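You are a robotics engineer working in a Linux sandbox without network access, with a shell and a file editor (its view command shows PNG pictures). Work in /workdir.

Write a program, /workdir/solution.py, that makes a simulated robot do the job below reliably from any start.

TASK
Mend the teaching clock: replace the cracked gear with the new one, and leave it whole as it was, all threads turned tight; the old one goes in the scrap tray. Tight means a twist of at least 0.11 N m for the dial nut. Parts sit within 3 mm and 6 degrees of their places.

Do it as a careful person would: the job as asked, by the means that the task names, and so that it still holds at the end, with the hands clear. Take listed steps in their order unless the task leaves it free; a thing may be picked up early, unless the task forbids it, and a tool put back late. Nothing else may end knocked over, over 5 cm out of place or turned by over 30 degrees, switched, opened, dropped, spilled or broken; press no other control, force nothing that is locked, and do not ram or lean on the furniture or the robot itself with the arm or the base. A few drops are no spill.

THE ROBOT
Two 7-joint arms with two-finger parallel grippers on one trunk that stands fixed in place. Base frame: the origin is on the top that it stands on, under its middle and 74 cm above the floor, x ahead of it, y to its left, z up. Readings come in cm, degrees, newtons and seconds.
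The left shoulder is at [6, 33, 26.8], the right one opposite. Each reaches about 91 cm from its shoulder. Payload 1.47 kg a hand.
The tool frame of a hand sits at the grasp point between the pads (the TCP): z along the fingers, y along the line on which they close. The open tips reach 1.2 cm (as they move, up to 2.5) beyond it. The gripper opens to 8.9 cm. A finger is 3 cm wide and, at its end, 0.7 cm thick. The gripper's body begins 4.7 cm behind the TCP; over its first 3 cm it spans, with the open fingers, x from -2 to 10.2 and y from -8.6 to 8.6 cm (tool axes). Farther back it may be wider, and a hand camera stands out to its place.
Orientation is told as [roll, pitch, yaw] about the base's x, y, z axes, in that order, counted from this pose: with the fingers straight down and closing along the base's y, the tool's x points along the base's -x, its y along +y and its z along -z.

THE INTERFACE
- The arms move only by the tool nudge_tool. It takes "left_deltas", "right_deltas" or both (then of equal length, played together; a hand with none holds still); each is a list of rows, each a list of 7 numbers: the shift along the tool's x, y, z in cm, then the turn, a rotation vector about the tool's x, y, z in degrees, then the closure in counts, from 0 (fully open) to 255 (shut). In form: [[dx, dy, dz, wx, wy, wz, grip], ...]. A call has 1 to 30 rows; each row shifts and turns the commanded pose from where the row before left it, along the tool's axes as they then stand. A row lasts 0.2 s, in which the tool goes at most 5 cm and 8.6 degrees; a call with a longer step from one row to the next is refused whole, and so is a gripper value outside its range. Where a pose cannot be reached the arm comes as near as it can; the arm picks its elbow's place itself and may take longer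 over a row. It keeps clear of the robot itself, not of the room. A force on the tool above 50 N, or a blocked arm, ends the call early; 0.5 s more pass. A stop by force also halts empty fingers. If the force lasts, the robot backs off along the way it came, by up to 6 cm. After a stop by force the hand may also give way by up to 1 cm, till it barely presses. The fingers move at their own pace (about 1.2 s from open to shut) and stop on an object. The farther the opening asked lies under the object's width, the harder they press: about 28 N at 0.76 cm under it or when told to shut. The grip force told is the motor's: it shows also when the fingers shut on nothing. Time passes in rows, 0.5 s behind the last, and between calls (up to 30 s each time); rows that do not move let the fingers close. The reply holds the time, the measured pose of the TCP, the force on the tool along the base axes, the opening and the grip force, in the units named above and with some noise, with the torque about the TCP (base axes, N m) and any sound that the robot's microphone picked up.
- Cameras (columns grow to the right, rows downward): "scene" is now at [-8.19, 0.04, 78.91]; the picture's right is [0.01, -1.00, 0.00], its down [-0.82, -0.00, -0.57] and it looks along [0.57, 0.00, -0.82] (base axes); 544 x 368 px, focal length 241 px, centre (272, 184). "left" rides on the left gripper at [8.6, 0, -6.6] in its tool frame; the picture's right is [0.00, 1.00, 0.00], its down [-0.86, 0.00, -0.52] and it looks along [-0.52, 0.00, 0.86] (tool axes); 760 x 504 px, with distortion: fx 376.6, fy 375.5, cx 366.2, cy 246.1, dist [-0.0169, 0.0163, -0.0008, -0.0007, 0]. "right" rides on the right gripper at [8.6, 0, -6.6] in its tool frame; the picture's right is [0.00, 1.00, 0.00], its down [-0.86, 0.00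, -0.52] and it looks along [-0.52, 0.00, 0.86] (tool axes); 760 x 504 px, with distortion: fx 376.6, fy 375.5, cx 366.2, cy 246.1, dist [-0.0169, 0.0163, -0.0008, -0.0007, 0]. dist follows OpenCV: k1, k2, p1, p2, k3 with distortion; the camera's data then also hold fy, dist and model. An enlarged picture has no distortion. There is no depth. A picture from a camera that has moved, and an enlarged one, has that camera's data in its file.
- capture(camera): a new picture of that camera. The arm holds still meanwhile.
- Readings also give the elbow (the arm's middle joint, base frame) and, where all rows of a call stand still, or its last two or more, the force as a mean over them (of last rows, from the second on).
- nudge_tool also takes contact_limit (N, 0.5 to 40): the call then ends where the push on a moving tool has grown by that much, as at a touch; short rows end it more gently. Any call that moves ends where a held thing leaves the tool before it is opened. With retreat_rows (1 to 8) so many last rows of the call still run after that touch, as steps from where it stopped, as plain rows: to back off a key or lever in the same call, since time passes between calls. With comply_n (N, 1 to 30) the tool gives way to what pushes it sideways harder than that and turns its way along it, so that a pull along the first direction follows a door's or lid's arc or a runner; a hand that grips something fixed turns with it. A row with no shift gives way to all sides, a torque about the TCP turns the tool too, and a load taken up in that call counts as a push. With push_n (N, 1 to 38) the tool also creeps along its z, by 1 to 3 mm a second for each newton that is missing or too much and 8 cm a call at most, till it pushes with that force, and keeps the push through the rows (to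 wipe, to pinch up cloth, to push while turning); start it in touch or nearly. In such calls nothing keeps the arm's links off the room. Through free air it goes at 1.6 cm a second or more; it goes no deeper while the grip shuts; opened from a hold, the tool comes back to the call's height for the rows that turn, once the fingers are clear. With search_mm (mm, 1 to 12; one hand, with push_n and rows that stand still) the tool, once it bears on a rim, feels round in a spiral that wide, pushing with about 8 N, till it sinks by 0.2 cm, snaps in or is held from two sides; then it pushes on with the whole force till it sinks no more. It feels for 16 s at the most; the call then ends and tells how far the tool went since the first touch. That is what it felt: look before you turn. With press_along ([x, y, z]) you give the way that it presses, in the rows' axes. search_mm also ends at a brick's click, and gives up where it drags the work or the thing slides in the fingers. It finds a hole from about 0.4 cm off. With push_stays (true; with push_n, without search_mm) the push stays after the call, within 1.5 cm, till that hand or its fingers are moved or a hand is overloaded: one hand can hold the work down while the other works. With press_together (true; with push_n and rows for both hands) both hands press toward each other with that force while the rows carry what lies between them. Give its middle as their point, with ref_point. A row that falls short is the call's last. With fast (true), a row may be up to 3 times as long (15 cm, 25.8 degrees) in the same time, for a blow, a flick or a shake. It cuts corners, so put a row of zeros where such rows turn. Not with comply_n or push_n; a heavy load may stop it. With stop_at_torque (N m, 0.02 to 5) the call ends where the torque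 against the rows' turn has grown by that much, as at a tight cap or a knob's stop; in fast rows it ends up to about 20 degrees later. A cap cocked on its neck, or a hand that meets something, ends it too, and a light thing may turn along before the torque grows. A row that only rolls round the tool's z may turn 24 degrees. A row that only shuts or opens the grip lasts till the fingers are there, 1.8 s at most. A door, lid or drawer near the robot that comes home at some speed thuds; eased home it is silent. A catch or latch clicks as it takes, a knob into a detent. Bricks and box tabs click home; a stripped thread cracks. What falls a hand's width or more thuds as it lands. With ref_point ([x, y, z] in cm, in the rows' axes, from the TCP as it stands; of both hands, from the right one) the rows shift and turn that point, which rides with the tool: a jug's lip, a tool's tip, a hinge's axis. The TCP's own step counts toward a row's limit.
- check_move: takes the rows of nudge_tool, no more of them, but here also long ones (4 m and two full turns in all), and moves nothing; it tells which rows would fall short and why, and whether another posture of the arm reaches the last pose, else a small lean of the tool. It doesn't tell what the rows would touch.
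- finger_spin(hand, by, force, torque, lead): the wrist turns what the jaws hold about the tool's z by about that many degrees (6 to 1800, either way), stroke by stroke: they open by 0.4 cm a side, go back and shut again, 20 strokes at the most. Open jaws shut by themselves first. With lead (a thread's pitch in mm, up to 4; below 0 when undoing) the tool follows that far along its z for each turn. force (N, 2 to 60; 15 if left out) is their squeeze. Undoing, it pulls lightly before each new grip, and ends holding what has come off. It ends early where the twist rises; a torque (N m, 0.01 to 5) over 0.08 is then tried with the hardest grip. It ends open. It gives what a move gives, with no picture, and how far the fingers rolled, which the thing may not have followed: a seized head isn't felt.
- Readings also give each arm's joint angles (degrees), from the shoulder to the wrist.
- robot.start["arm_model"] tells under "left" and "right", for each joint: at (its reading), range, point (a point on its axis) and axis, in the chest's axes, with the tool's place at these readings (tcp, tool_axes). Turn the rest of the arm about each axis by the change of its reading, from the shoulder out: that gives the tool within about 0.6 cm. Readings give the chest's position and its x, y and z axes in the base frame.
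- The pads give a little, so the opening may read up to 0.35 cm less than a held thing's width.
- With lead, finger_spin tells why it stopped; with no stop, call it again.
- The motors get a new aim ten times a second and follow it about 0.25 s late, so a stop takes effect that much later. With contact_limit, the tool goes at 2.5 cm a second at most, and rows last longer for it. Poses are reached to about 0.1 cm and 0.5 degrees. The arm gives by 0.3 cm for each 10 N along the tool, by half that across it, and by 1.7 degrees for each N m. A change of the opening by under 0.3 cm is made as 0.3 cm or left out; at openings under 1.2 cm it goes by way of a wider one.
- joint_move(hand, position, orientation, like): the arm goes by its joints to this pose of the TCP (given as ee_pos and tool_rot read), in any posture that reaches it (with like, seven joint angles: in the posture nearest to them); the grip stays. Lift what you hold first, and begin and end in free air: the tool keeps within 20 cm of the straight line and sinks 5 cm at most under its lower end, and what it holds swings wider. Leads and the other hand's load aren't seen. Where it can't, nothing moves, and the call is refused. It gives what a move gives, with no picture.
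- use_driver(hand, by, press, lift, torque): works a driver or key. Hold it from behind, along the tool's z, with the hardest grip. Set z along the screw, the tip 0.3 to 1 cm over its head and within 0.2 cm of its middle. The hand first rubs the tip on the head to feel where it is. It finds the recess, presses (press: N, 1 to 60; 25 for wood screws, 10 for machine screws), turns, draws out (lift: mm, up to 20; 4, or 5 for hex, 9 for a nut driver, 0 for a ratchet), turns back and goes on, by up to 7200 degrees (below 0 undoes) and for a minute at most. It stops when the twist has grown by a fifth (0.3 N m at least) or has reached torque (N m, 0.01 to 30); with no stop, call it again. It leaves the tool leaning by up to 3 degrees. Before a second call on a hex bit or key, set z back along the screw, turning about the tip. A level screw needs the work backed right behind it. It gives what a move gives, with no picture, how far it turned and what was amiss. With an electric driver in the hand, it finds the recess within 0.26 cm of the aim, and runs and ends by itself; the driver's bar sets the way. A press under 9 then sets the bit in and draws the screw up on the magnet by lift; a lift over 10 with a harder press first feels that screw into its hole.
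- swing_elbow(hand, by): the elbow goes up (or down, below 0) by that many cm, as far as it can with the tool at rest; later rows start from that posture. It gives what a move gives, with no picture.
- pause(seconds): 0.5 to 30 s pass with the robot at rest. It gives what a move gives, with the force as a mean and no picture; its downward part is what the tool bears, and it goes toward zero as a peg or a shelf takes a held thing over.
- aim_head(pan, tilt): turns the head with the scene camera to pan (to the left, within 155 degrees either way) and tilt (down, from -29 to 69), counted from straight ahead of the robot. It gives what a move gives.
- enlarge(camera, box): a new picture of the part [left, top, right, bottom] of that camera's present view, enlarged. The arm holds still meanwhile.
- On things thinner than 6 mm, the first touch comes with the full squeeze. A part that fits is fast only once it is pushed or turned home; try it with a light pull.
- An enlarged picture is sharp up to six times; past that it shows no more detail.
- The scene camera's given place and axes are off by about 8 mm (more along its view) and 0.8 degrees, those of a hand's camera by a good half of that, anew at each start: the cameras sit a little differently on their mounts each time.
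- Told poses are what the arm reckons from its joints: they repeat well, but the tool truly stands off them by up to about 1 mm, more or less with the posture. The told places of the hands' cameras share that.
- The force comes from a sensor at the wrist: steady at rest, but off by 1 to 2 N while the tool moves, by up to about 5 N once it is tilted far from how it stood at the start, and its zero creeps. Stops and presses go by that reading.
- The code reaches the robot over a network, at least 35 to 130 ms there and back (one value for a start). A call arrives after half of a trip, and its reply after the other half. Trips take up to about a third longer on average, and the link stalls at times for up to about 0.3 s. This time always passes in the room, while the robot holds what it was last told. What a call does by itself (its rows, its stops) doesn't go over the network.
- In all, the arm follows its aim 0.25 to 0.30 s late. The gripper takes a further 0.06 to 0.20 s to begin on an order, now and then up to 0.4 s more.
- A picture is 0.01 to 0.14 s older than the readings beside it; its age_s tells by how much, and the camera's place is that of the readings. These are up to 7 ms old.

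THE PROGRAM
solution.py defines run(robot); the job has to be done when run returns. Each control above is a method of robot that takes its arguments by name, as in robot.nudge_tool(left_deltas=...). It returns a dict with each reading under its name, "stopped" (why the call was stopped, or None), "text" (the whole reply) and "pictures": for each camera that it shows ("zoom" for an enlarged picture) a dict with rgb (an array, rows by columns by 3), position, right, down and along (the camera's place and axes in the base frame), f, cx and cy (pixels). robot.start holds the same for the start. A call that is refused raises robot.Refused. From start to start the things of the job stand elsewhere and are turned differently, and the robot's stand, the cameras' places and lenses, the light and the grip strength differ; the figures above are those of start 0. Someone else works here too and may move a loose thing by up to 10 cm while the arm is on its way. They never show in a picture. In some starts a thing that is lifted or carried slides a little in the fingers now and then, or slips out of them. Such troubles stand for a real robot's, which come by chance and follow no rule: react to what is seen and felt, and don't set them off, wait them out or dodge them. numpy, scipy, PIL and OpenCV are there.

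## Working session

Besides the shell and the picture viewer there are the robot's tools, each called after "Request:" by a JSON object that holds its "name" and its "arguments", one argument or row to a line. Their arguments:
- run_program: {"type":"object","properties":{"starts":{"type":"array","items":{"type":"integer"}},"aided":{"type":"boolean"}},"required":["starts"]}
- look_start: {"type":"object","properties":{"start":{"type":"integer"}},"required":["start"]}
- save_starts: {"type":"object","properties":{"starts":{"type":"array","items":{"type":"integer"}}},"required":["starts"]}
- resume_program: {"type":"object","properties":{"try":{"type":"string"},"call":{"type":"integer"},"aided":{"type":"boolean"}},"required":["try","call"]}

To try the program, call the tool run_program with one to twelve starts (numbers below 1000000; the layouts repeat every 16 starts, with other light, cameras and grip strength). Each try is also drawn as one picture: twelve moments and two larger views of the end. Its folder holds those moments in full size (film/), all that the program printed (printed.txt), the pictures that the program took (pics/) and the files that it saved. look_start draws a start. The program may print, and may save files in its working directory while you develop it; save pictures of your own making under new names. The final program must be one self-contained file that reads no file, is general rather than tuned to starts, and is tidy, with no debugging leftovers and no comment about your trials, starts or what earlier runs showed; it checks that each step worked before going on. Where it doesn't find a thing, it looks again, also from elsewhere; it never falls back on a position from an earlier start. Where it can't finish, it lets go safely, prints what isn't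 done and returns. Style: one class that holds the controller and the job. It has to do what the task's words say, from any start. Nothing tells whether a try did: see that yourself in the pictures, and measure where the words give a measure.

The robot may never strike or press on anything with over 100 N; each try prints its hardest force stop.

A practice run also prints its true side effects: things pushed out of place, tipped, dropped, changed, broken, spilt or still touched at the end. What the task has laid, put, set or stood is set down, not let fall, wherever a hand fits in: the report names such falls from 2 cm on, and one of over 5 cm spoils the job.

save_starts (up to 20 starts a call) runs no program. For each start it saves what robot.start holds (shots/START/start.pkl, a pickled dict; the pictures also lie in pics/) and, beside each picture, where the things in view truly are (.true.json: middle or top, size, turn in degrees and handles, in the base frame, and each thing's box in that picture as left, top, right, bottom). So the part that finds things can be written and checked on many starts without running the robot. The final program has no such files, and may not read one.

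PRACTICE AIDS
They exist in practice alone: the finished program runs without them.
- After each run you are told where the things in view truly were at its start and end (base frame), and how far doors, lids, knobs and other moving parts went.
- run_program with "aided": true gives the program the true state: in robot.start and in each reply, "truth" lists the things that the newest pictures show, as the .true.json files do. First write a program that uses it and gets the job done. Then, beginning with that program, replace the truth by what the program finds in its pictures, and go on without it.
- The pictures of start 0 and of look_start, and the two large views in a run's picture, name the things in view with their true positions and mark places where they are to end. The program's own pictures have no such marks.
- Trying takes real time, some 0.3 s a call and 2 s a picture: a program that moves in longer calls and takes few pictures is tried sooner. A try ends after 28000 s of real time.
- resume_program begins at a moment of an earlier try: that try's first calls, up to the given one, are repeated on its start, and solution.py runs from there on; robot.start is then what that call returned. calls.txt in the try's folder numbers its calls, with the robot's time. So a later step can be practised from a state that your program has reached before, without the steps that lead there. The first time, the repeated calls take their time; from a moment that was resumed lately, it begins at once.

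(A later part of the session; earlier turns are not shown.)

```bash
cd /workdir; sed -n 1250,1764p solution.py
```

```text
            axes = self.reachable_turn(position, axes)
            self.travel(self.above((position, axes)))
            self.check_hold()
            if self.lower((position, axes)):
                return
            taken.append(position)
        raise Trouble(f"there is no room to put the {self.held} down")

    def reachable_turn(self, position, axes):
        """The part's axes, turned no more than the wrist needs to put it there; a round part stays as it is."""
        if not PARTS[self.held].pointer:
            axes = self.turn(UP * (self.bearing(self.held_pose()[1][:, 0]) - self.bearing(axes[:, 0]))) @ axes
        obstacles = self.obstacles(self.held)

        def cost(turn):
            pose = self.holding_pose((position, self.turn(UP * turn) @ axes), self.hold)
            return abs(turn) + 999 * (not self.reaches(pose)) + 100 * self.crowding(pose, 3.5, obstacles)

        return self.turn(UP * min(range(-180, 180, 10), key=cost)) @ axes

    def scrap(self):
        """Lays the held gear in the tray."""
        for height in (TRAVEL_Z, 24, 24):
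            self.travel(self.above((self.tray, self.reachable_turn(self.tray, np.eye(3))), height))
            tray = self.find_tray([self.check_hold()[0]])
            if tray is None:
                continue
            self.tray = tray
            if self.lower((tray, self.reachable_turn(tray, np.eye(3)))):
                offset = self.in_clock(self.poses[OLD_GEAR][0]) - self.in_clock(tray)
                self.scrapped = OLD_GEAR not in self.strays and np.hypot(*offset[:2]) < 2
                return
        raise Trouble("the cracked gear could not be laid in the tray")

    # ------------------------------------------------------------------ work on the clock

    def inspect(self, name, view):
        """Pose of a part that ought to sit on its pin."""
        position, axes = self.seat(name)
        axes = self.turn(UP * self.bearing(self.poses[name][1][:, 0])) if PARTS[name].pointer else axes
        axes = axes @ self.turn([0, 4 * (name == MINUTE), 0])
        best = self.look_for(name, view, (position, axes), SEATED, covered=True)
        if best[1] < 0.7:
            for pose in [(position + UP * height, axes) for height in (0.8, 1.6)] + [self.poses[name]]:
                found = self.look_for(name, view, pose, SEATED, covered=True)
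                best = found if found[1] > best[1] + 0.05 else best
        return best

    def check_clock(self):
        """Looks at the parts on the clock and notes those that do not sit right."""
        view = self.look()
        self.follow_dial(view)
        for name in self.stack:
            (position, axes), match = self.inspect(name, view)
            place = self.seat(name)[0]
            if match > 0.5:
                self.poses[name] = position, axes
            unseated = name == self.stack[-1] and (match < 0.5 or abs(position[2] - place[2]) > 0.27)
            if unseated or abs(self.askew(name)) > 4.5:
                self.misfits.add(name)

    def askew(self, name):
        """By how much a hand on the clock points off its place."""
        turn = self.bearing(self.poses[name][1][:, 0]) - self.bearing(self.seat(name)[1][:, 0])
        return self.wrap(turn) if PARTS[name].pointer else 0

    def true_up(self, name):
        """Turns the hand that was just put on until it points right."""
        for _ in range(4):
            if abs(self.askew(name)) < 2.2 or not self.close_on(name, self.approach(name, self.seat(name))):
                return
            position, axes = self.held_pose()
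            self.move(self.holding_pose((position, self.turn(-UP * self.askew(name)) @ axes), self.hold))
            self.let_go()
            self.misfits.discard(name)
            self.check_clock()

    def line_up(self, goal):
        """Brings the held part's bore right over its pin; tells whether the hold allows it."""
        name = self.held
        for _ in range(3):
            view, seen = self.check_hold()
            self.follow_dial(view)
            position = np.r_[self.seat(name)[0][:2], PARTS[name].pin + 0.25]
            pose = self.holding_pose((position, goal), self.hold)
            if not seen or not self.reaches(pose) or self.tilt(-pose[1][:, 2]) > 25:
                return False
            near = np.linalg.norm(pose[0] - self.tool()[0]) < 0.4
            if near:
                self.settle(pose, 0.04)
                break
            self.settle((np.r_[pose[0][:2], max(pose[0][2], self.tool()[0][2] - 0.3)], pose[1]), 0.2)
            self.move(pose)
        return True

    def slide_on(self, name):
        """Slides the held gear or hand down its pin onto its seat."""
        part, (place, upright) = PARTS[name], self.seat(name)
        position, axes = self.holding_pose((place, upright), self.hold)
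        if not self.reaches((position, axes)):
            return False
        self.travel((np.r_[position[:2], TRAVEL_Z], axes))
        on_pin = False
        for attempt in range(7):
            if not on_pin and not self.line_up(upright):
                return False
            self.shift(UP * (place[2] - 0.3 - self.held_pose()[0][2]), 0.16, contact_limit=4)
            if self.held_pose()[0][2] < place[2] + 0.25:
                return True
            if attempt > 0:
                self.play([np.zeros(6)] * 3, push_n=7, search_mm=3)
            on_pin = self.held_pose()[0][2] < part.pin - 0.45
            if not on_pin:
                self.shift(UP * 0.45)
        return False

    def regrip_nut(self, roll, height):
        """Opens the fingers, rolls the wrist back and grips the nut anew, the tips at that height."""
        self.held = None
        self.jaws(4.0)
        self.stroke(roll - self.roll_of(self.tool()))
        self.move(self.rolled(self.on_clock(0, 0, height + TIP), roll))
        if abs(self.jaws(0) - PARTS[NUT].grips[0].width) > 0.35:
            raise Slipped("the nut is not on the arbor")

    def nut_is_free(self):
        """Pulls lightly at the gripped nut."""
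        start = self.tool()[0][2]
        for needed in (0.1, 0.28):
            self.play([[0, 0, -0.11, 0, 0, 0]] * 2)
            if self.tool()[0][2] - start < needed:
                return False
        return True

    def unscrew(self):
        """Turns the nut off the arbor and lifts it."""
        self.aim_jaws(4.0)
        self.travel(self.rolled(self.on_clock(0, 0, TRAVEL_Z), -WRIST_RANGE))
        view = self.look()
        self.follow_dial(view)
        (position, _), match = self.inspect(NUT, view)
        if match < 0.6:
            raise Trouble("the nut is not to be seen on the arbor")
        bottom = max(position[2], PARTS[NUT].seat[2])
        pose = self.rolled(self.on_clock(0, 0, bottom + 0.2 + TIP), -WRIST_RANGE)
        self.settle((pose[0] + UP * 2.6, pose[1]), 0.12)
        self.move(pose, 0.4, contact_limit=6)
        self.twist, rise = 0.0, PITCH * 2 * WRIST_RANGE / 360
        for _ in range(14):
            self.regrip_nut(-WRIST_RANGE, min(bottom, 7.95) + 0.15)
            self.stroke(2 * WRIST_RANGE, rise=rise)
            bottom += rise
            if self.nut_is_free():
                self.held, self.taken = NUT, PARTS[NUT].grips[0]
                self.hold = self.grasp(self.taken, 0).hold
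                return self.lift()
        raise Trouble("the nut does not come off")

    def screw_on(self):
        """Starts the held nut on the arbor and turns it down until it bears."""
        place, axes = self.rolled(self.seat(NUT)[0], WRIST_RANGE)
        heading = self.bearing(axes[:, 1]) - self.bearing(self.holding_pose((place, np.eye(3)), self.hold)[1][:, 1])
        upright = self.turn(UP * heading)
        position, axes = self.holding_pose((place, upright), self.hold)
        if self.tilt(-axes[:, 2]) > 6:
            return False
        self.travel((np.r_[position[:2], TRAVEL_Z], axes))
        for attempt in range(4):
            if not self.line_up(upright) or self.tilt(-self.tool()[1][:, 2]) > 6:
                return False
            self.shift(-UP * 1.0, 0.1, contact_limit=4)
            if attempt == 3:
                self.play([np.zeros(6)] * 3, push_n=6, search_mm=2)
            if self.held_pose()[0][2] < PARTS[NUT].pin - 0.1 or attempt == 3:
                break
            self.shift(UP * 0.35)
        self.shift(-UP * 0.1)
        self.stack.append(NUT)
        self.poses[NUT] = self.seat(NUT)
        self.held, sink = None, PITCH * 2 * WRIST_RANGE / 360
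        for count in range(14):
            angle = -WRIST_RANGE - self.roll_of(self.tool())
            bears = self.stroke(angle, 23 if count < 6 else 10, -sink, stop_at_torque=0.07)
            if bears and self.tighten():
                return True
            self.regrip_nut(WRIST_RANGE, 7.5)
        return True

    def tighten(self):
        """Turns the nut on in small steps, reading the twist; tells whether it took any."""
        self.jaws(4.0)
        self.stroke(60 - self.roll_of(self.tool()))
        self.move(self.rolled(self.on_clock(0, 0, 7.4 + TIP), 60))
        zero = self.moment()[2]
        self.jaws(0)
        self.twist = 0.0
        for step in range(60):
            self.play([[0, 0, 0, 0, 0, 3 if self.twist < 0.08 else 1], np.zeros(6), np.zeros(6)])
            self.twist = self.reading("moment")[2] - zero
            if self.twist > TIGHTEN_TO or step > 30 and self.twist < 0.05:
                break
        return self.twist > TIGHT + 0.02

    # ------------------------------------------------------------------ a leaflet that has fallen over the clock

    def overlook(self, spot):
        """Three views of a spot from high up, side by side."""
        out = (spot - self.shoulder()) * [1, 1, 0]
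        lean = np.clip(np.linalg.norm(out) - 23, 0, 50)
        axes = self.facing(self.bearing(out)) @ self.turn([0, lean, 0])
        position = (self.shoulder() + self.unit(out) * 30 + 26 * axes[:, 2]) * [1, 1, 0] + UP * 42
        self.rise(36)
        self.swing_to((position - 9 * axes[:, 1], axes))
        self.aim_jaws(8.8)
        views = []
        for side in (-9, 0, 9):
            self.move((position + side * axes[:, 1], axes))
            views.append(self.look())
        return views

    def shared_points(self, views):
        """Where the features lie that two of the views have in common."""
        sift, points = cv2.SIFT_create(contrastThreshold=0.015), []
        features = [sift.detectAndCompute(view.rgb.astype(np.uint8), (~view.hidden).astype(np.uint8)) for view in views]
        for a, b in combinations([i for i, (keys, _) in enumerate(features) if len(keys) > 1], 2):
            for best, second in cv2.BFMatcher().knnMatch(features[a][1], features[b][1], 2):
                if best.distance < 0.75 * second.distance:
                    pixels = np.array([features[a][0][best.queryIdx].pt, features[b][0][best.trainIdx].pt])
                    point = self.crossing((views[a], views[b]), pixels)
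                    if np.linalg.norm(self.project(views[a], point) - pixels[0]) < 1.5:
                        points.append(point)
        return np.reshape(points, (-1, 3))

    def main_plane(self, points):
        """The points that lie in the best filled plane, and its upward normal."""
        a, b, c = points[np.random.default_rng(0).integers(len(points), size=(3, 300))]
        normals = self.unit(np.cross(b - a, c - a))
        near = (abs(points @ normals.T - (a * normals).sum(1)) < 0.4) & (np.linalg.norm(normals, axis=1) > 0.5)
        points = points[near[:, near.sum(0).argmax()]]
        normal = np.linalg.eigh(np.cov(points.T))[1][:, 0] if len(points) > 3 else UP
        return points, normal * np.sign(normal[2])

    def fallen_leaflet(self, views):
        """Pose of a leaflet that lies with its fold on top, or None."""
        points = self.shared_points(views)
        points = points[(points[:, 2] > 7) & (points[:, 2] < 27)]
        if len(points) < 40:
            return None
        points, normal = self.main_plane(points)
        if len(points) < 40 or not 15 < self.tilt(normal) < 50:
            return None
        across, down = self.board_grid(0.25, (45, 40))
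        level, half, best = self.unit(np.cross(UP, normal)), np.array([LEAF_LENGTH, PANEL]) / 2, (0, None, None)
        margin = (abs(np.stack(self.board_grid(0.25, half + 1), -1)) - half).max(-1)
        inside, outside = abs(margin + 0.4) < 0.3, abs(margin - 0.4) < 0.3
        for skew in range(-16, 17):
            along = self.turn(normal * skew) @ level
            slope = np.cross(along, normal)
            grid = points.mean(0) + across[..., None] * along + down[..., None] * slope
            colours, shown = map(np.array, zip(*[self.sample(view, grid) for view in views]))
            light = np.where(shown, colours.min(-1), np.inf).min(0)
            paper = np.percentile(light[np.isfinite(light) & (np.hypot(across, down) < 9)], 80)
            light = np.where(np.isfinite(light), np.clip(light / paper, 0.4, 0.9), 0.65).astype(np.float32)
            score = cv2.filter2D(light, -1, inside / inside.sum() - outside / outside.sum())
            score[np.hypot(across, down) > 16] = 0
            if score.max() > best[0]:
                best = score.max(), grid.reshape(-1, 3)[score.argmax()], np.c_[along, slope, -normal]
        score, middle, axes = best
        return (middle, axes) if score > 0.1 else None

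    def panel_points(self, leaflet):
        along, down = np.meshgrid(np.linspace(-0.5, 0.5, 13) * LEAF_LENGTH, np.linspace(-0.5, 0.5, 9) * PANEL)
        return leaflet[0] + np.c_[along.ravel(), down.ravel()] @ leaflet[1][:, :2].T

    def off_board(self, points):
        """How far the points keep from the board."""
        return (abs(self.in_clock(points)[:, :2]) - BOARD_HALF).max(1).min()

    def leaflet_grips(self, leaflet):
        """Tool poses within reach with the fingers around a short edge of the panel, the handiest first."""
        middle, (along, slope, under) = leaflet[0], leaflet[1].T
        grips = []
        for inward, (angle, camera, depth) in product((along, -along), ((5, -1, 2.2), (40, 1, 1.5))):
            sine, cosine = np.sin(np.radians(angle)), np.cos(np.radians(angle))
            x, z = camera * (slope * cosine - inward * sine), inward * cosine + slope * sine
            position = middle - inward * (LEAF_LENGTH / 2 - depth) - slope * 5.5 + under * 0.2
            grips.append((position, np.c_[x, np.cross(z, x), z]))
        within_reach = [grip for grip in grips if 25 < self.stretch(grip) < 66]
        return sorted(within_reach, key=lambda grip: abs(self.stretch(grip) - 45))

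    def grip_leaflet(self, leaflet):
        """Takes the leaflet by a short edge; tells whether the hand has it."""
        for position, axes in self.leaflet_grips(leaflet):
            before = position - axes[:, 2] * 7
            try:
                self.swing_to((before + UP * 16, axes))
            except self.robot.Refused:
                continue
            if axes[:, 2] @ self.unit(position - self.shoulder()) > 0.4:
                self.bend_back()
            self.jaws(4)
            if not self.move((before, axes), 1, contact_limit=6):
                self.settle((before, axes), 0.3)
                self.move((position, axes), 0.4, contact_limit=5)
                if np.linalg.norm(self.tool()[0] - position) < 1 and 0.12 < self.jaws(0) < 0.9:
                    self.leaflet_way = [(self.tool(), self.reading("joint angles"))]
                    return True
                self.let_go(4, back=7)
            self.stand_aside(40)
        return False

    def carry_leaflet(self, pose):
        """Takes the leaflet to a pose in short stages, noting each for the way back."""
        position, axes = self.tool()
        turn = Rotation.from_matrix(pose[1] @ axes.T).as_rotvec(degrees=True)
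        stages = int(np.linalg.norm(pose[0] - position) / 14) + 1
        for share in np.arange(1, stages + 1) / stages:
            stage = position + share * (pose[0] - position), self.turn(share * turn) @ axes
            met = self.move(stage, 1, contact_limit=10)
            self.leaflet_way.append((self.tool(), self.reading("joint angles")))
            if met or np.linalg.norm(self.tool()[0] - stage[0]) > 3:
                raise Trouble("the fallen leaflet could not be carried aside")

    def holding_place(self, leaflet):
        """A tool pose that keeps the leaflet off the board and the arms, and not far out toward the walls."""
        (position, axes), shoulder = self.leaflet_way[0][0], self.shoulder()
        panel, wrist = self.panel_points(leaflet) - position, position - 26 * axes[:, 2]
        other_arm = np.linspace(self.shoulder(self.other_hand()), self.on_clock(0, 0, 0), 6)
        choices = []
        for swing, radius, twist in product(range(-120, 121, 10), range(38, 60, 4), range(-90, 91, 10)):
            turn = self.turn(UP * (swing + twist))
            place = shoulder + radius * self.turn(UP * (self.bearing(wrist - shoulder) + swing))[:, 0]
            place = np.r_[(place + turn @ (position - wrist))[:2], position[2] + 13]
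            points = np.r_[place + panel @ turn.T, [place + turn @ (wrist - position)]]
            gaps = np.linalg.norm(points[:, None, :2] - np.r_[[shoulder, (0, 0, 0)], other_arm][:, :2], axis=2).min(0)
            beyond = (abs(self.in_clock(points)[:, :2]) - ELBOW_ROOM).max()
            lack = max(11 - self.off_board(points), 18 - gaps[:2].min(), 28 - gaps[2:].min(), beyond, 0)
            far = np.linalg.norm(points[:, :2] - self.dial[:2], axis=1).max()
            choices.append((10 * lack + far + 0.15 * abs(twist) + 0.1 * abs(swing), lack, (place, turn @ axes)))
        _, lack, pose = min(choices, key=lambda choice: choice[0])
        if lack > 3:
            raise Trouble("there is no room to hold the fallen leaflet")
        return pose

    def lift_leaflet(self, leaflet):
        """Lifts the gripped leaflet off the board and holds it aside; the hand backs off if it slips."""
        position, axes = self.tool()
        try:
            self.carry_leaflet((position + UP * 13, axes))
            if self.dial is None:
                self.carry_leaflet((position + UP * 30, axes))
                if not self.find_clock():
                    raise Trouble("the clock's dial is not under the leaflet")
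            self.carry_leaflet(self.holding_place(leaflet))
        except Slipped:
            self.leaflet_way = []
            self.let_go(4, back=7)
            self.stand_aside(40)

    def clear_leaflet(self):
        """If the leaflet lies over the board, one hand lifts it off and holds it aside while the other works."""
        for _ in range(3):
            views = self.overlook(AHEAD if self.dial is None else self.on_clock(0, 0, 0))
            leaflet = self.fallen_leaflet(views)
            if leaflet is None or self.dial is not None and self.off_board(self.panel_points(leaflet)) > 0:
                return
            self.stand_aside(40)
            for self.hand in (self.hand, self.other_hand()):
                with self.helper():
                    if self.grip_leaflet(leaflet):
                        self.lift_leaflet(leaflet)
                        break
            if self.leaflet_way:
                return self.choose_arm()
        raise Trouble("the leaflet lies over the clock and cannot be lifted off")

    def lay_leaflet(self, position, axes):
        """Lowers the leaflet; if its far end comes down early it has sagged in the grip, and is turned back up."""
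        raising = axes[:, 1] * np.sign(axes[2, 0])
        self.move((position + UP * 6, axes), 0.5, contact_limit=6)
        hanging = self.moment()
        for height in np.arange(5.5, 1.4, -0.5):
            self.move((position + UP * height, axes))
            if np.linalg.norm(self.moment() - hanging) > 0.15:
                axes = self.turn(raising * 2) @ axes
        self.move((position, axes), 0.15, contact_limit=6)

    def return_leaflet(self):
        """Lays a leaflet that is held aside back as it lay."""
        if not self.leaflet_way:
            return
        self.stand_aside(40)
        with self.helper():
            for pose, posture in self.leaflet_way[-2:0:-1]:
                try:
                    self.swing_to(pose, posture)
                except self.robot.Refused:
                    self.move(pose, 1, contact_limit=10)
            self.lay_leaflet(*self.leaflet_way[0][0])
            self.let_go(4, back=7)
            self.leaflet_way = []
            self.rise(32)

    # ------------------------------------------------------------------ the job

    def get_ready(self):
        """Finds the clock, frees it if it is covered, and chooses the arm that works on it."""
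        if not self.see_dial(self.state["pictures"]["scene"]):
            for self.hand in ("left", "right"):
                self.stand_aside(33)
            self.find_clock()
        if self.dial is not None:
            self.choose_arm()
        self.clear_leaflet()
        if self.dial is None:
            raise Trouble("the clock's dial is nowhere to be seen")
        self.survey()

    def put_away(self, name):
        """Takes a part off the clock, or from wherever it lies, and lays it aside."""
        if name == NUT and name in self.stack:
            self.unscrew()
        else:
            self.take(name, (self.tray, self.seat(name)[1]) if name == OLD_GEAR else self.free_place(name))
        if name == OLD_GEAR:
            self.scrap()
        else:
            self.park()

    def put_on(self, name):
        """Takes a part and mounts it; a part that will not go on as it is held is laid down again."""
        self.take(name, self.seat(name))
        if not (self.screw_on() if name == NUT else self.slide_on(name)):
            self.shift(UP * max(TRAVEL_Z - self.tool()[0][2], 0.1), 0.4, contact_limit=10)
            return self.park()
        if name not in self.stack:
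            self.stack.append(name)
        self.poses[name] = self.seat(name)
        self.let_go()
        self.check_clock()
        self.true_up(name)
        if name == NUT and self.twist < TIGHT + 0.02:
            self.misfits.add(NUT)

    def next_step(self):
        """Does what the clock needs next; tells whether there was anything to do."""
        sound = self.stack == MENDED[:len(self.stack)] and not self.misfits
        wanted = MENDED[len(self.stack)] if sound and self.stack != MENDED else None
        on_dial = {name for name, pose in self.poses.items() if np.hypot(*self.in_clock(pose[0])[:2]) < DIAL_RADIUS}
        in_the_way = sorted((self.strays | on_dial) - {wanted} - set(self.stack))
        if self.held:
            self.park()
        elif in_the_way:
            self.put_away(in_the_way[0])
        elif not sound:
            self.put_away(self.stack[-1])
        elif not self.scrapped:
            self.put_away(OLD_GEAR)
        elif wanted:
            self.put_on(wanted)
        else:
            return False
        return True

    def note_loss(self):
        """Opens the empty fingers and marks the part that got away."""
        name, self.held = self.held, None
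        if name:
            self.poses[name] = self.tool()[0], self.poses[name][1]
            self.strays.add(name)
            self.misfits.discard(name)
            self.stack = [other for other in self.stack if other != name]
        self.jaws(max(4.0, self.reading("opening") + 1.3))

    def note_block(self):
        """Backs out; after a block at a far reach the wrist keeps closer to the shoulder."""
        if self.stretch(self.tool()) > 58:
            self.span = min(self.span, self.stretch(self.tool()) - 4)
        self.retreat(TRAVEL_Z)

    def withdraw(self):
        """Lays down whatever is still held and takes the hand clear."""
        for step in (lambda: self.held and self.park(), lambda: self.let_go(4.5), lambda: self.retreat(28),
                     self.return_leaflet):
            try:
                step()
            except (Trouble, self.robot.Refused) as trouble:
                print(f"While clearing up: {trouble}.")
                self.held = None
        if self.leaflet_way:
            print("The leaflet is not back in its place.")

    def mend(self):
        try:
            self.get_ready()
            for _ in range(30):
                try:
                    if not self.next_step():
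                        print(f"The clock is mended; the nut took {self.twist:.2f} N m.")
                        break
                except Slipped:
                    self.note_loss()
                except Blocked:
                    self.note_block()
            else:
                raise Trouble("too many steps went wrong")
        except (Trouble, self.robot.Refused) as trouble:
            missing = [name for name in MENDED if name not in self.stack or name in self.misfits]
            print(f"Not finished: {trouble}. Not mounted rightly: {', '.join(missing) or 'nothing'}. "
                  f"The cracked gear is {'' if self.scrapped else 'not '}in the tray.")
        self.withdraw()


def run(robot):
    ClockMender(robot).mend()
```

Request:
{"name": "run_program", "arguments": {
  "starts": [130,131,132,133,134,135,136,137,138,139,140,141]
}}

```text
start 130: the program ran to its end; ended at 520 s after 357 calls; force stops 0; side effects: none; picture: runs/039_start130/film.png
truly, at the start (base frame, cm): teaching clock dial middle [51.1, -21.6, 4.5], turned -1.0 degrees; new gear middle [69.5, -28.9, 1.9], turned -1.0 degrees; hour hand middle [52.5, -21.7, 4.9], turned -1.0 degrees; minute hand middle [51.2, -17.6, 6.3], turned 89.0 degrees; dial nut middle [51.1, -21.6, 7.8], turned -1.0 degrees; cracked gear middle [51.0, -25.8, 3.9], turned -1.0 degrees; scrap tray top [27.2, -13.3, 1.2], turned -1.0 degrees; leaflet middle [34.2, 11.7, 13.3], turned -8.0 degrees; clock lesson board middle [51.1, -21.6, 0.9], turned -1.0 degrees; scrap tray middle [27.2, -13.3, 1.9], turned -1.0 degrees
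truly, at the end (base frame, cm): teaching clock dial middle [51.0, -21.6, 4.5], turned -1.0 degrees; new gear middle [51.0, -25.9, 3.9], turned 0.0 degrees; hour hand middle [52.5, -21.6, 4.9], turned -1.0 degrees; minute hand middle [51.0, -17.6, 6.3], turned 90.0 degrees; dial nut middle [51.0, -21.6, 7.8], turned -129.0 degrees; cracked gear middle [27.2, -13.2, 2.3], turned 0.0 degrees; scrap tray top [27.2, -13.2, 1.2], turned -1.0 degrees; clock lesson board middle [51.1, -21.6, 0.9], turned -1.0 degrees; scrap tray middle [27.2, -13.2, 1.9], turned -1.0 degrees; leaflet middle [34.2, 11.7, 13.3], turned -8.0 degrees
The clock is mended; the nut took 0.20 N m.

start 131: the program ran to its end; ended at 484 s after 337 calls; force stops 0; side effects: none; picture: runs/039_start131/film.png
truly, at the start (base frame, cm): teaching clock dial middle [40.2, 2.2, 4.5], turned 137.0 degrees; new gear middle [31.4, 20.0, 1.9], turned 137.0 degrees; hour hand middle [39.1, 3.2, 4.9], turned 137.0 degrees; minute hand middle [37.4, -0.8, 6.3], turned -133.0 degrees; dial nut middle [40.2, 2.2, 7.8], turned 137.0 degrees; cracked gear middle [43.1, 5.3, 3.9], turned 137.0 degrees; scrap tray top [52.3, -20.0, 1.2], turned 137.0 degrees; clock lesson board middle [40.2, 2.2, 0.9], turned 137.0 degrees; scrap tray middle [52.3, -20.0, 1.9], turned 137.0 degrees
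truly, at the end (base frame, cm): teaching clock dial middle [40.2, 2.2, 4.5], turned 137.0 degrees; new gear middle [43.0, 5.3, 3.9], turned 138.0 degrees; hour hand middle [39.1, 3.2, 4.9], turned 136.0 degrees; minute hand middle [37.4, -0.7, 6.3], turned -134.0 degrees; dial nut middle [40.2, 2.2, 7.8], turned 98.0 degrees; cracked gear middle [52.1, -20.3, 2.3], turned 138.0 degrees; scrap tray top [52.3, -20.0, 1.2], turned 137.0 degrees; clock lesson board middle [40.2, 2.2, 0.9], turned 137.0 degrees; scrap tray middle [52.3, -20.0, 1.9], turned 137.0 degrees
The clock is mended; the nut took 0.18 N m.

start 132: the program ran to its end; ended at 454 s after 297 calls; force stops 0; side effects: none; picture: runs/039_start132/film.png
truly, at the start (base frame, cm): teaching clock dial middle [51.9, -20.4, 4.5], turned 4.0 degrees; new gear middle [70.8, -26.1, 1.9], turned 4.0 degrees; hour hand middle [53.3, -20.3, 4.9], turned 4.0 degrees; minute hand middle [51.6, -16.3, 6.3], turned 94.0 degrees; dial nut middle [51.9, -20.4, 7.8], turned 4.0 degrees; cracked gear middle [52.2, -24.6, 3.9], turned 4.0 degrees; scrap tray top [27.4, -14.0, 1.2], turned 4.0 degrees; leaflet middle [37.6, 9.8, 13.3], turned -3.0 degrees; scrap tray middle [27.4, -14.0, 1.9], turned 4.0 degrees; clock lesson board middle [51.9, -20.4, 0.9], turned 4.0 degrees
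truly, at the end (base frame, cm): teaching clock dial middle [51.9, -20.4, 4.5], turned 4.0 degrees; new gear middle [52.2, -24.6, 3.9], turned 7.0 degrees; hour hand middle [53.3, -20.3, 4.9], turned 5.0 degrees; minute hand middle [51.6, -16.3, 6.3], turned 94.0 degrees; dial nut middle [51.9, -20.4, 7.8], turned -97.0 degrees; cracked gear middle [27.5, -14.0, 2.3], turned 4.0 degrees; scrap tray top [27.4, -14.0, 1.2], turned 4.0 degrees; clock lesson board middle [51.9, -20.4, 0.9], turned 4.0 degrees; scrap tray middle [27.4, -14.0, 1.9], turned 4.0 degrees; leaflet middle [37.6, 9.8, 13.3], turned -3.0 degrees
The clock is mended; the nut took 0.18 N m.

start 133: the program ran to its end; ended at 467 s after 309 calls; force stops 0; side effects: none; picture: runs/039_start133/film.png
truly, at the start (base frame, cm): teaching clock dial middle [58.8, -21.3, 4.5], turned 6.0 degrees; new gear middle [78.0, -26.2, 1.9], turned 6.0 degrees; hour hand middle [60.3, -21.1, 4.9], turned 6.0 degrees; minute hand middle [58.4, -17.2, 6.3], turned 96.0 degrees; dial nut middle [58.8, -21.3, 7.8], turned 6.0 degrees; cracked gear middle [59.3, -25.4, 3.9], turned 6.0 degrees; scrap tray top [34.1, -16.0, 1.2], turned 6.0 degrees; leaflet middle [37.8, 13.2, 13.3], turned -11.0 degrees; scrap tray middle [34.1, -16.0, 1.9], turned 6.0 degrees; clock lesson board middle [58.8, -21.3, 0.9], turned 6.0 degrees
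truly, at the end (base frame, cm): teaching clock dial middle [58.9, -21.3, 4.5], turned 6.0 degrees; new gear middle [59.3, -25.4, 3.9], turned 7.0 degrees; hour hand middle [60.3, -21.1, 4.9], turned 7.0 degrees; minute hand middle [58.5, -17.2, 6.3], turned 94.0 degrees; dial nut middle [58.9, -21.3, 7.8], turned -116.0 degrees; cracked gear middle [34.2, -15.9, 2.3], turned 6.0 degrees; scrap tray top [34.1, -16.0, 1.2], turned 6.0 degrees; clock lesson board middle [58.8, -21.3, 0.9], turned 6.0 degrees; scrap tray middle [34.1, -16.0, 1.9], turned 6.0 degrees; leaflet middle [37.8, 13.2, 13.3], turned -11.0 degrees
The clock is mended; the nut took 0.18 N m.

start 134: the program ran to its end; ended at 495 s after 343 calls; force stops 0; side effects: none; picture: runs/039_start134/film.png
truly, at the start (base frame, cm): teaching clock dial middle [42.2, -10.2, 4.5], turned 44.0 degrees; new gear middle [60.4, -2.3, 1.9], turned 44.0 degrees; hour hand middle [43.3, -9.2, 4.9], turned 44.0 degrees; minute hand middle [39.4, -7.3, 6.3], turned 134.0 degrees; dial nut middle [42.2, -10.2, 7.8], turned 44.0 degrees; cracked gear middle [45.2, -13.2, 3.9], turned 44.0 degrees; scrap tray top [19.5, -21.2, 1.2], turned 44.0 degrees; leaflet middle [22.7, 19.6, 13.3], turned 62.0 degrees; clock lesson board middle [42.2, -10.2, 0.9], turned 44.0 degrees; scrap tray middle [19.5, -21.2, 1.9], turned 44.0 degrees
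truly, at the end (base frame, cm): teaching clock dial middle [42.2, -10.2, 4.5], turned 44.0 degrees; new gear middle [45.2, -13.2, 3.9], turned 44.0 degrees; hour hand middle [43.2, -9.2, 4.9], turned 44.0 degrees; minute hand middle [39.4, -7.3, 6.3], turned 133.0 degrees; dial nut middle [42.2, -10.2, 7.8], turned 113.0 degrees; cracked gear middle [19.6, -21.0, 2.3], turned 44.0 degrees; scrap tray top [19.5, -21.2, 1.2], turned 44.0 degrees; clock lesson board middle [42.2, -10.2, 0.9], turned 44.0 degrees; scrap tray middle [19.5, -21.2, 1.9], turned 44.0 degrees; leaflet middle [22.7, 19.6, 13.3], turned 62.0 degrees
The clock is mended; the nut took 0.19 N m.

start 135: the program ran to its end; ended at 532 s after 358 calls; force stops 0; side effects: none; picture: runs/039_start135/film.png
truly, at the start (base frame, cm): teaching clock dial middle [49.1, -20.0, 4.5], turned 7.0 degrees; new gear middle [68.3, -24.9, 1.9], turned 7.0 degrees; hour hand middle [50.6, -19.9, 4.9], turned 7.0 degrees; minute hand middle [48.7, -16.0, 6.3], turned 97.0 degrees; dial nut middle [49.1, -20.0, 7.8], turned 7.0 degrees; cracked gear middle [49.6, -24.2, 3.9], turned 7.0 degrees; scrap tray top [24.4, -14.8, 1.2], turned 7.0 degrees; leaflet middle [35.2, 15.7, 13.3], turned -11.0 degrees; clock lesson board middle [49.1, -20.0, 0.9], turned 7.0 degrees; scrap tray middle [24.4, -14.8, 1.9], turned 7.0 degrees
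truly, at the end (base frame, cm): teaching clock dial middle [49.0, -20.0, 4.5], turned 7.0 degrees; new gear middle [49.5, -24.2, 3.9], turned 7.0 degrees; hour hand middle [50.5, -19.9, 4.9], turned 7.0 degrees; minute hand middle [48.7, -16.0, 6.3], turned 94.0 degrees; dial nut middle [49.0, -20.0, 7.8], turned -127.0 degrees; cracked gear middle [24.5, -14.9, 2.3], turned 7.0 degrees; scrap tray top [24.4, -14.8, 1.2], turned 7.0 degrees; clock lesson board middle [49.1, -20.0, 0.9], turned 7.0 degrees; scrap tray middle [24.4, -14.8, 1.9], turned 7.0 degrees; leaflet middle [35.2, 15.7, 13.3], turned -11.0 degrees
The clock is mended; the nut took 0.18 N m.

start 136: the program ran to its end; ended at 437 s after 289 calls; force stops 0; side effects: none; picture: runs/039_start136/film.png
truly, at the start (base frame, cm): teaching clock dial middle [44.9, 2.2, 4.5], turned 49.0 degrees; new gear middle [62.2, 11.7, 1.9], turned 49.0 degrees; hour hand middle [45.8, 3.3, 4.9], turned 49.0 degrees; minute hand middle [41.8, 4.8, 6.3], turned 139.0 degrees; dial nut middle [44.9, 2.2, 7.8], turned 49.0 degrees; cracked gear middle [48.1, -0.6, 3.9], turned 49.0 degrees; scrap tray top [23.2, -10.9, 1.2], turned 49.0 degrees; leaflet middle [28.5, 30.5, 13.3], turned 46.0 degrees; clock lesson board middle [44.9, 2.2, 0.9], turned 49.0 degrees
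truly, at the end (base frame, cm): teaching clock dial middle [44.8, 2.2, 4.5], turned 49.0 degrees; new gear middle [48.0, -0.5, 3.9], turned 49.0 degrees; hour hand middle [45.8, 3.3, 4.9], turned 50.0 degrees; minute hand middle [41.7, 4.7, 6.3], turned 141.0 degrees; dial nut middle [44.8, 2.2, 7.8], turned 16.0 degrees; cracked gear middle [23.1, -10.4, 2.3], turned 50.0 degrees; scrap tray top [23.1, -10.8, 1.2], turned 49.0 degrees; clock lesson board middle [44.8, 2.2, 0.9], turned 49.0 degrees; scrap tray middle [23.1, -10.8, 1.9], turned 49.0 degrees; leaflet middle [28.5, 30.5, 13.3], turned 46.0 degrees
The clock is mended; the nut took 0.19 N m.

start 137: the program ran to its end; ended at 539 s after 347 calls; force stops 0; side effects: none; picture: runs/039_start137/film.png
truly, at the start (base frame, cm): teaching clock dial middle [54.3, 2.6, 4.5], turned 46.0 degrees; hour hand middle [55.8, 2.5, 4.9], turned -6.0 degrees; minute hand middle [57.5, 5.1, 6.3], turned 38.0 degrees; dial nut middle [54.3, 2.6, 7.8], turned 46.0 degrees; cracked gear middle [57.3, -0.3, 3.9], turned 46.0 degrees; scrap tray top [31.8, -9.0, 1.2], turned 46.0 degrees; scrap tray middle [31.8, -9.0, 1.9], turned 46.0 degrees; clock lesson board middle [54.3, 2.6, 0.9], turned 46.0 degrees
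truly, at the end (base frame, cm): teaching clock dial middle [54.3, 2.6, 4.5], turned 46.0 degrees; new gear middle [57.4, -0.4, 3.9], turned 45.0 degrees; hour hand middle [55.3, 3.7, 4.9], turned 48.0 degrees; minute hand middle [61.3, 12.5, 1.3], turned 155.0 degrees; leaflet middle [76.4, 14.5, 10.1], turned -175.0 degrees; clock lesson board middle [54.3, 2.6, 0.9], turned 46.0 degrees; scrap tray middle [31.8, -9.0, 1.9], turned 46.0 degrees
Not finished: the minute hand could not be approached. Not mounted rightly: minute hand, dial nut. The cracked gear is in the tray.

start 138: the program ran to its end; ended at 443 s after 294 calls; force stops 0; side effects: none; picture: runs/039_start138/film.png
truly, at the start (base frame, cm): teaching clock dial middle [50.2, -23.8, 4.5], turned -3.0 degrees; new gear middle [68.3, -31.9, 1.9], turned -3.0 degrees; hour hand middle [51.6, -23.9, 4.9], turned -3.0 degrees; minute hand middle [50.4, -19.8, 6.3], turned 87.0 degrees; dial nut middle [50.2, -23.8, 7.8], turned -3.0 degrees; cracked gear middle [50.0, -28.0, 3.9], turned -3.0 degrees; scrap tray top [26.7, -14.4, 1.2], turned -3.0 degrees; leaflet middle [26.5, 12.6, 13.3], turned 1.0 degrees; scrap tray middle [26.7, -14.4, 1.9], turned -3.0 degrees; clock lesson board middle [50.2, -23.8, 0.9], turned -3.0 degrees
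truly, at the end (base frame, cm): teaching clock dial middle [50.2, -23.8, 4.5], turned -3.0 degrees; new gear middle [50.0, -28.1, 3.9], turned -2.0 degrees; hour hand middle [51.7, -24.0, 4.9], turned -4.0 degrees; minute hand middle [50.4, -19.8, 6.3], turned 87.0 degrees; dial nut middle [50.2, -23.8, 7.8], turned -118.0 degrees; cracked gear middle [26.8, -14.4, 2.3], turned -4.0 degrees; scrap tray top [26.7, -14.4, 1.2], turned -3.0 degrees; clock lesson board middle [50.2, -23.8, 0.9], turned -3.0 degrees; scrap tray middle [26.7, -14.4, 1.9], turned -3.0 degrees
The clock is mended; the nut took 0.18 N m.

start 139: the program ran to its end; ended at 568 s after 377 calls; force stops 0; side effects: clock leaflet on the floor; picture: runs/039_start139/film.png
truly, at the start (base frame, cm): teaching clock dial middle [46.0, -5.5, 4.5], turned 40.0 degrees; new gear middle [64.6, 1.1, 1.9], turned 40.0 degrees; scrap tray top [22.4, -14.8, 1.2], turned 40.0 degrees; leaflet middle [43.8, -10.8, 10.0], turned 45.0 degrees; clock lesson board middle [45.9, -5.5, 0.9], turned 40.0 degrees; scrap tray middle [22.4, -14.8, 1.9], turned 40.0 degrees
truly, at the end (base frame, cm): teaching clock dial middle [45.9, -5.5, 4.5], turned 40.0 degrees; new gear middle [48.6, -8.7, 3.9], turned 41.0 degrees; hour hand middle [47.0, -4.5, 4.9], turned 40.0 degrees; minute hand middle [43.3, -2.4, 6.3], turned 130.0 degrees; dial nut middle [45.9, -5.5, 7.8], turned 25.0 degrees; cracked gear middle [22.1, -14.8, 2.3], turned 42.0 degrees; scrap tray top [22.4, -14.8, 1.2], turned 40.0 degrees
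The clock is mended; the nut took 0.18 N m.

start 140: the program ran to its end; ended at 423 s after 275 calls; force stops 0; side effects: none; picture: runs/039_start140/film.png
truly, at the start (base frame, cm): teaching clock dial middle [36.9, 2.8, 4.5], turned 135.0 degrees; new gear middle [28.9, 20.9, 1.9], turned 135.0 degrees; hour hand middle [35.9, 3.8, 4.9], turned 135.0 degrees; minute hand middle [34.0, 0.0, 6.3], turned -135.0 degrees; dial nut middle [36.9, 2.8, 7.8], turned 135.0 degrees; cracked gear middle [39.9, 5.8, 3.9], turned 135.0 degrees; scrap tray top [48.1, -19.9, 1.2], turned 135.0 degrees; leaflet middle [21.6, -24.4, 13.3], turned 136.0 degrees; scrap tray middle [48.1, -19.9, 1.9], turned 135.0 degrees; clock lesson board middle [36.9, 2.8, 0.9], turned 135.0 degrees
truly, at the end (base frame, cm): teaching clock dial middle [36.9, 2.9, 4.5], turned 135.0 degrees; new gear middle [39.9, 5.8, 3.9], turned 134.0 degrees; hour hand middle [35.9, 3.9, 4.9], turned 135.0 degrees; minute hand middle [34.0, 0.0, 6.3], turned -135.0 degrees; dial nut middle [36.9, 2.9, 7.8], turned 174.0 degrees; cracked gear middle [47.9, -19.9, 2.3], turned 138.0 degrees; scrap tray top [48.1, -19.9, 1.2], turned 135.0 degrees; clock lesson board middle [36.9, 2.8, 0.9], turned 135.0 degrees; leaflet middle [21.6, -24.4, 13.3], turned 136.0 degrees; scrap tray middle [48.1, -19.9, 1.9], turned 135.0 degrees
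The clock is mended; the nut took 0.18 N m.

start 141: the program ran to its end; ended at 443 s after 308 calls; force stops 0; side effects: none; picture: runs/039_start141/film.png
truly, at the start (base frame, cm): teaching clock dial middle [57.3, -20.7, 4.5], turned 8.0 degrees; new gear middle [76.6, -25.2, 1.9], turned 8.0 degrees; hour hand middle [58.8, -20.5, 4.9], turned 8.0 degrees; minute hand middle [56.8, -16.7, 6.3], turned 98.0 degrees; dial nut middle [57.3, -20.7, 7.8], turned 8.0 degrees; cracked gear middle [57.9, -24.9, 3.9], turned 8.0 degrees; scrap tray top [32.5, -15.9, 1.2], turned 8.0 degrees; clock lesson board middle [57.3, -20.7, 0.9], turned 8.0 degrees; leaflet middle [33.2, 14.6, 13.3], turned -14.0 degrees; scrap tray middle [32.5, -15.9, 1.9], turned 8.0 degrees
truly, at the end (base frame, cm): teaching clock dial middle [57.3, -20.7, 4.5], turned 8.0 degrees; new gear middle [57.9, -24.9, 3.9], turned 5.0 degrees; hour hand middle [58.7, -20.5, 4.9], turned 8.0 degrees; minute hand middle [56.9, -16.7, 6.3], turned 96.0 degrees; dial nut middle [57.3, -20.7, 7.8], turned -114.0 degrees; cracked gear middle [32.4, -16.0, 2.3], turned 9.0 degrees; scrap tray top [32.5, -15.9, 1.2], turned 8.0 degrees; clock lesson board middle [57.3, -20.7, 0.9], turned 8.0 degrees; scrap tray middle [32.5, -15.9, 1.9], turned 8.0 degrees; leaflet middle [33.2, 14.6, 13.3], turned -14.0 degrees
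The clock is mended; the nut took 0.18 N m.
```

```bash
cd /workdir; ls runs/039_start137 runs/039_start137/pics | head -120; cat runs/039_start137/printed.txt | tail; wc -l runs/039_start137/calls.txt; cp solution.py dev/final_039.py
```

```text
runs/039_start137:
calls.txt
film
film.png
pics
printed.txt
solution.py

runs/039_start137/pics:
000_left.json
000_left.png
000_right.json
000_right.png
000_scene.json
000_scene.png
001_zoom.json
001_zoom.png
008_left.json
008_left.png
010_left.json
010_left.png
012_left.json
012_left.png
037_left.json
037_left.png
040_left.json
040_left.png
042_left.json
042_left.png
045_left.json
045_left.png
047_left.json
047_left.png
114_left.json
114_left.png
115_zoom.json
115_zoom.png
123_left.json
123_left.png
128_left.json
128_left.png
132_left.json
132_left.png
140_left.json
140_left.png
141_zoom.json
141_zoom.png
149_left.json
149_left.png
153_left.json
153_left.png
158_left.json
158_left.png
166_left.json
166_left.png
167_zoom.json
167_zoom.png
174_left.json
174_left.png
179_left.json
179_left.png
186_left.json
186_left.png
187_zoom.json
187_zoom.png
195_left.json
195_left.png
200_left.json
200_left.png
207_left.json
207_left.png
208_zoom.json
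208_zoom.png
211_left.json
211_left.png
212_zoom.json
212_zoom.png
217_left.json
217_left.png
221_left.json
221_left.png
228_left.json
228_left.png
229_zoom.json
229_zoom.png
232_left.json
232_left.png
233_zoom.json
233_zoom.png
240_left.json
240_left.png
245_left.json
245_left.png
248_left.json
248_left.png
250_left.json
250_left.png
251_zoom.json
251_zoom.png
253_left.json
253_left.png
254_zoom.json
254_zoom.png
256_left.json
256_left.png
257_zoom.json
257_zoom.png
261_left.json
261_left.png
264_left.json
264_left.png
266_left.json
266_left.png
267_zoom.json
267_zoom.png
269_left.json
269_left.png
270_zoom.json
270_zoom.png
273_left.json
Not finished: the minute hand could not be approached. Not mounted rightly: minute hand, dial nut. The cracked gear is in the tray.
347 runs/039_start137/calls.txt
```

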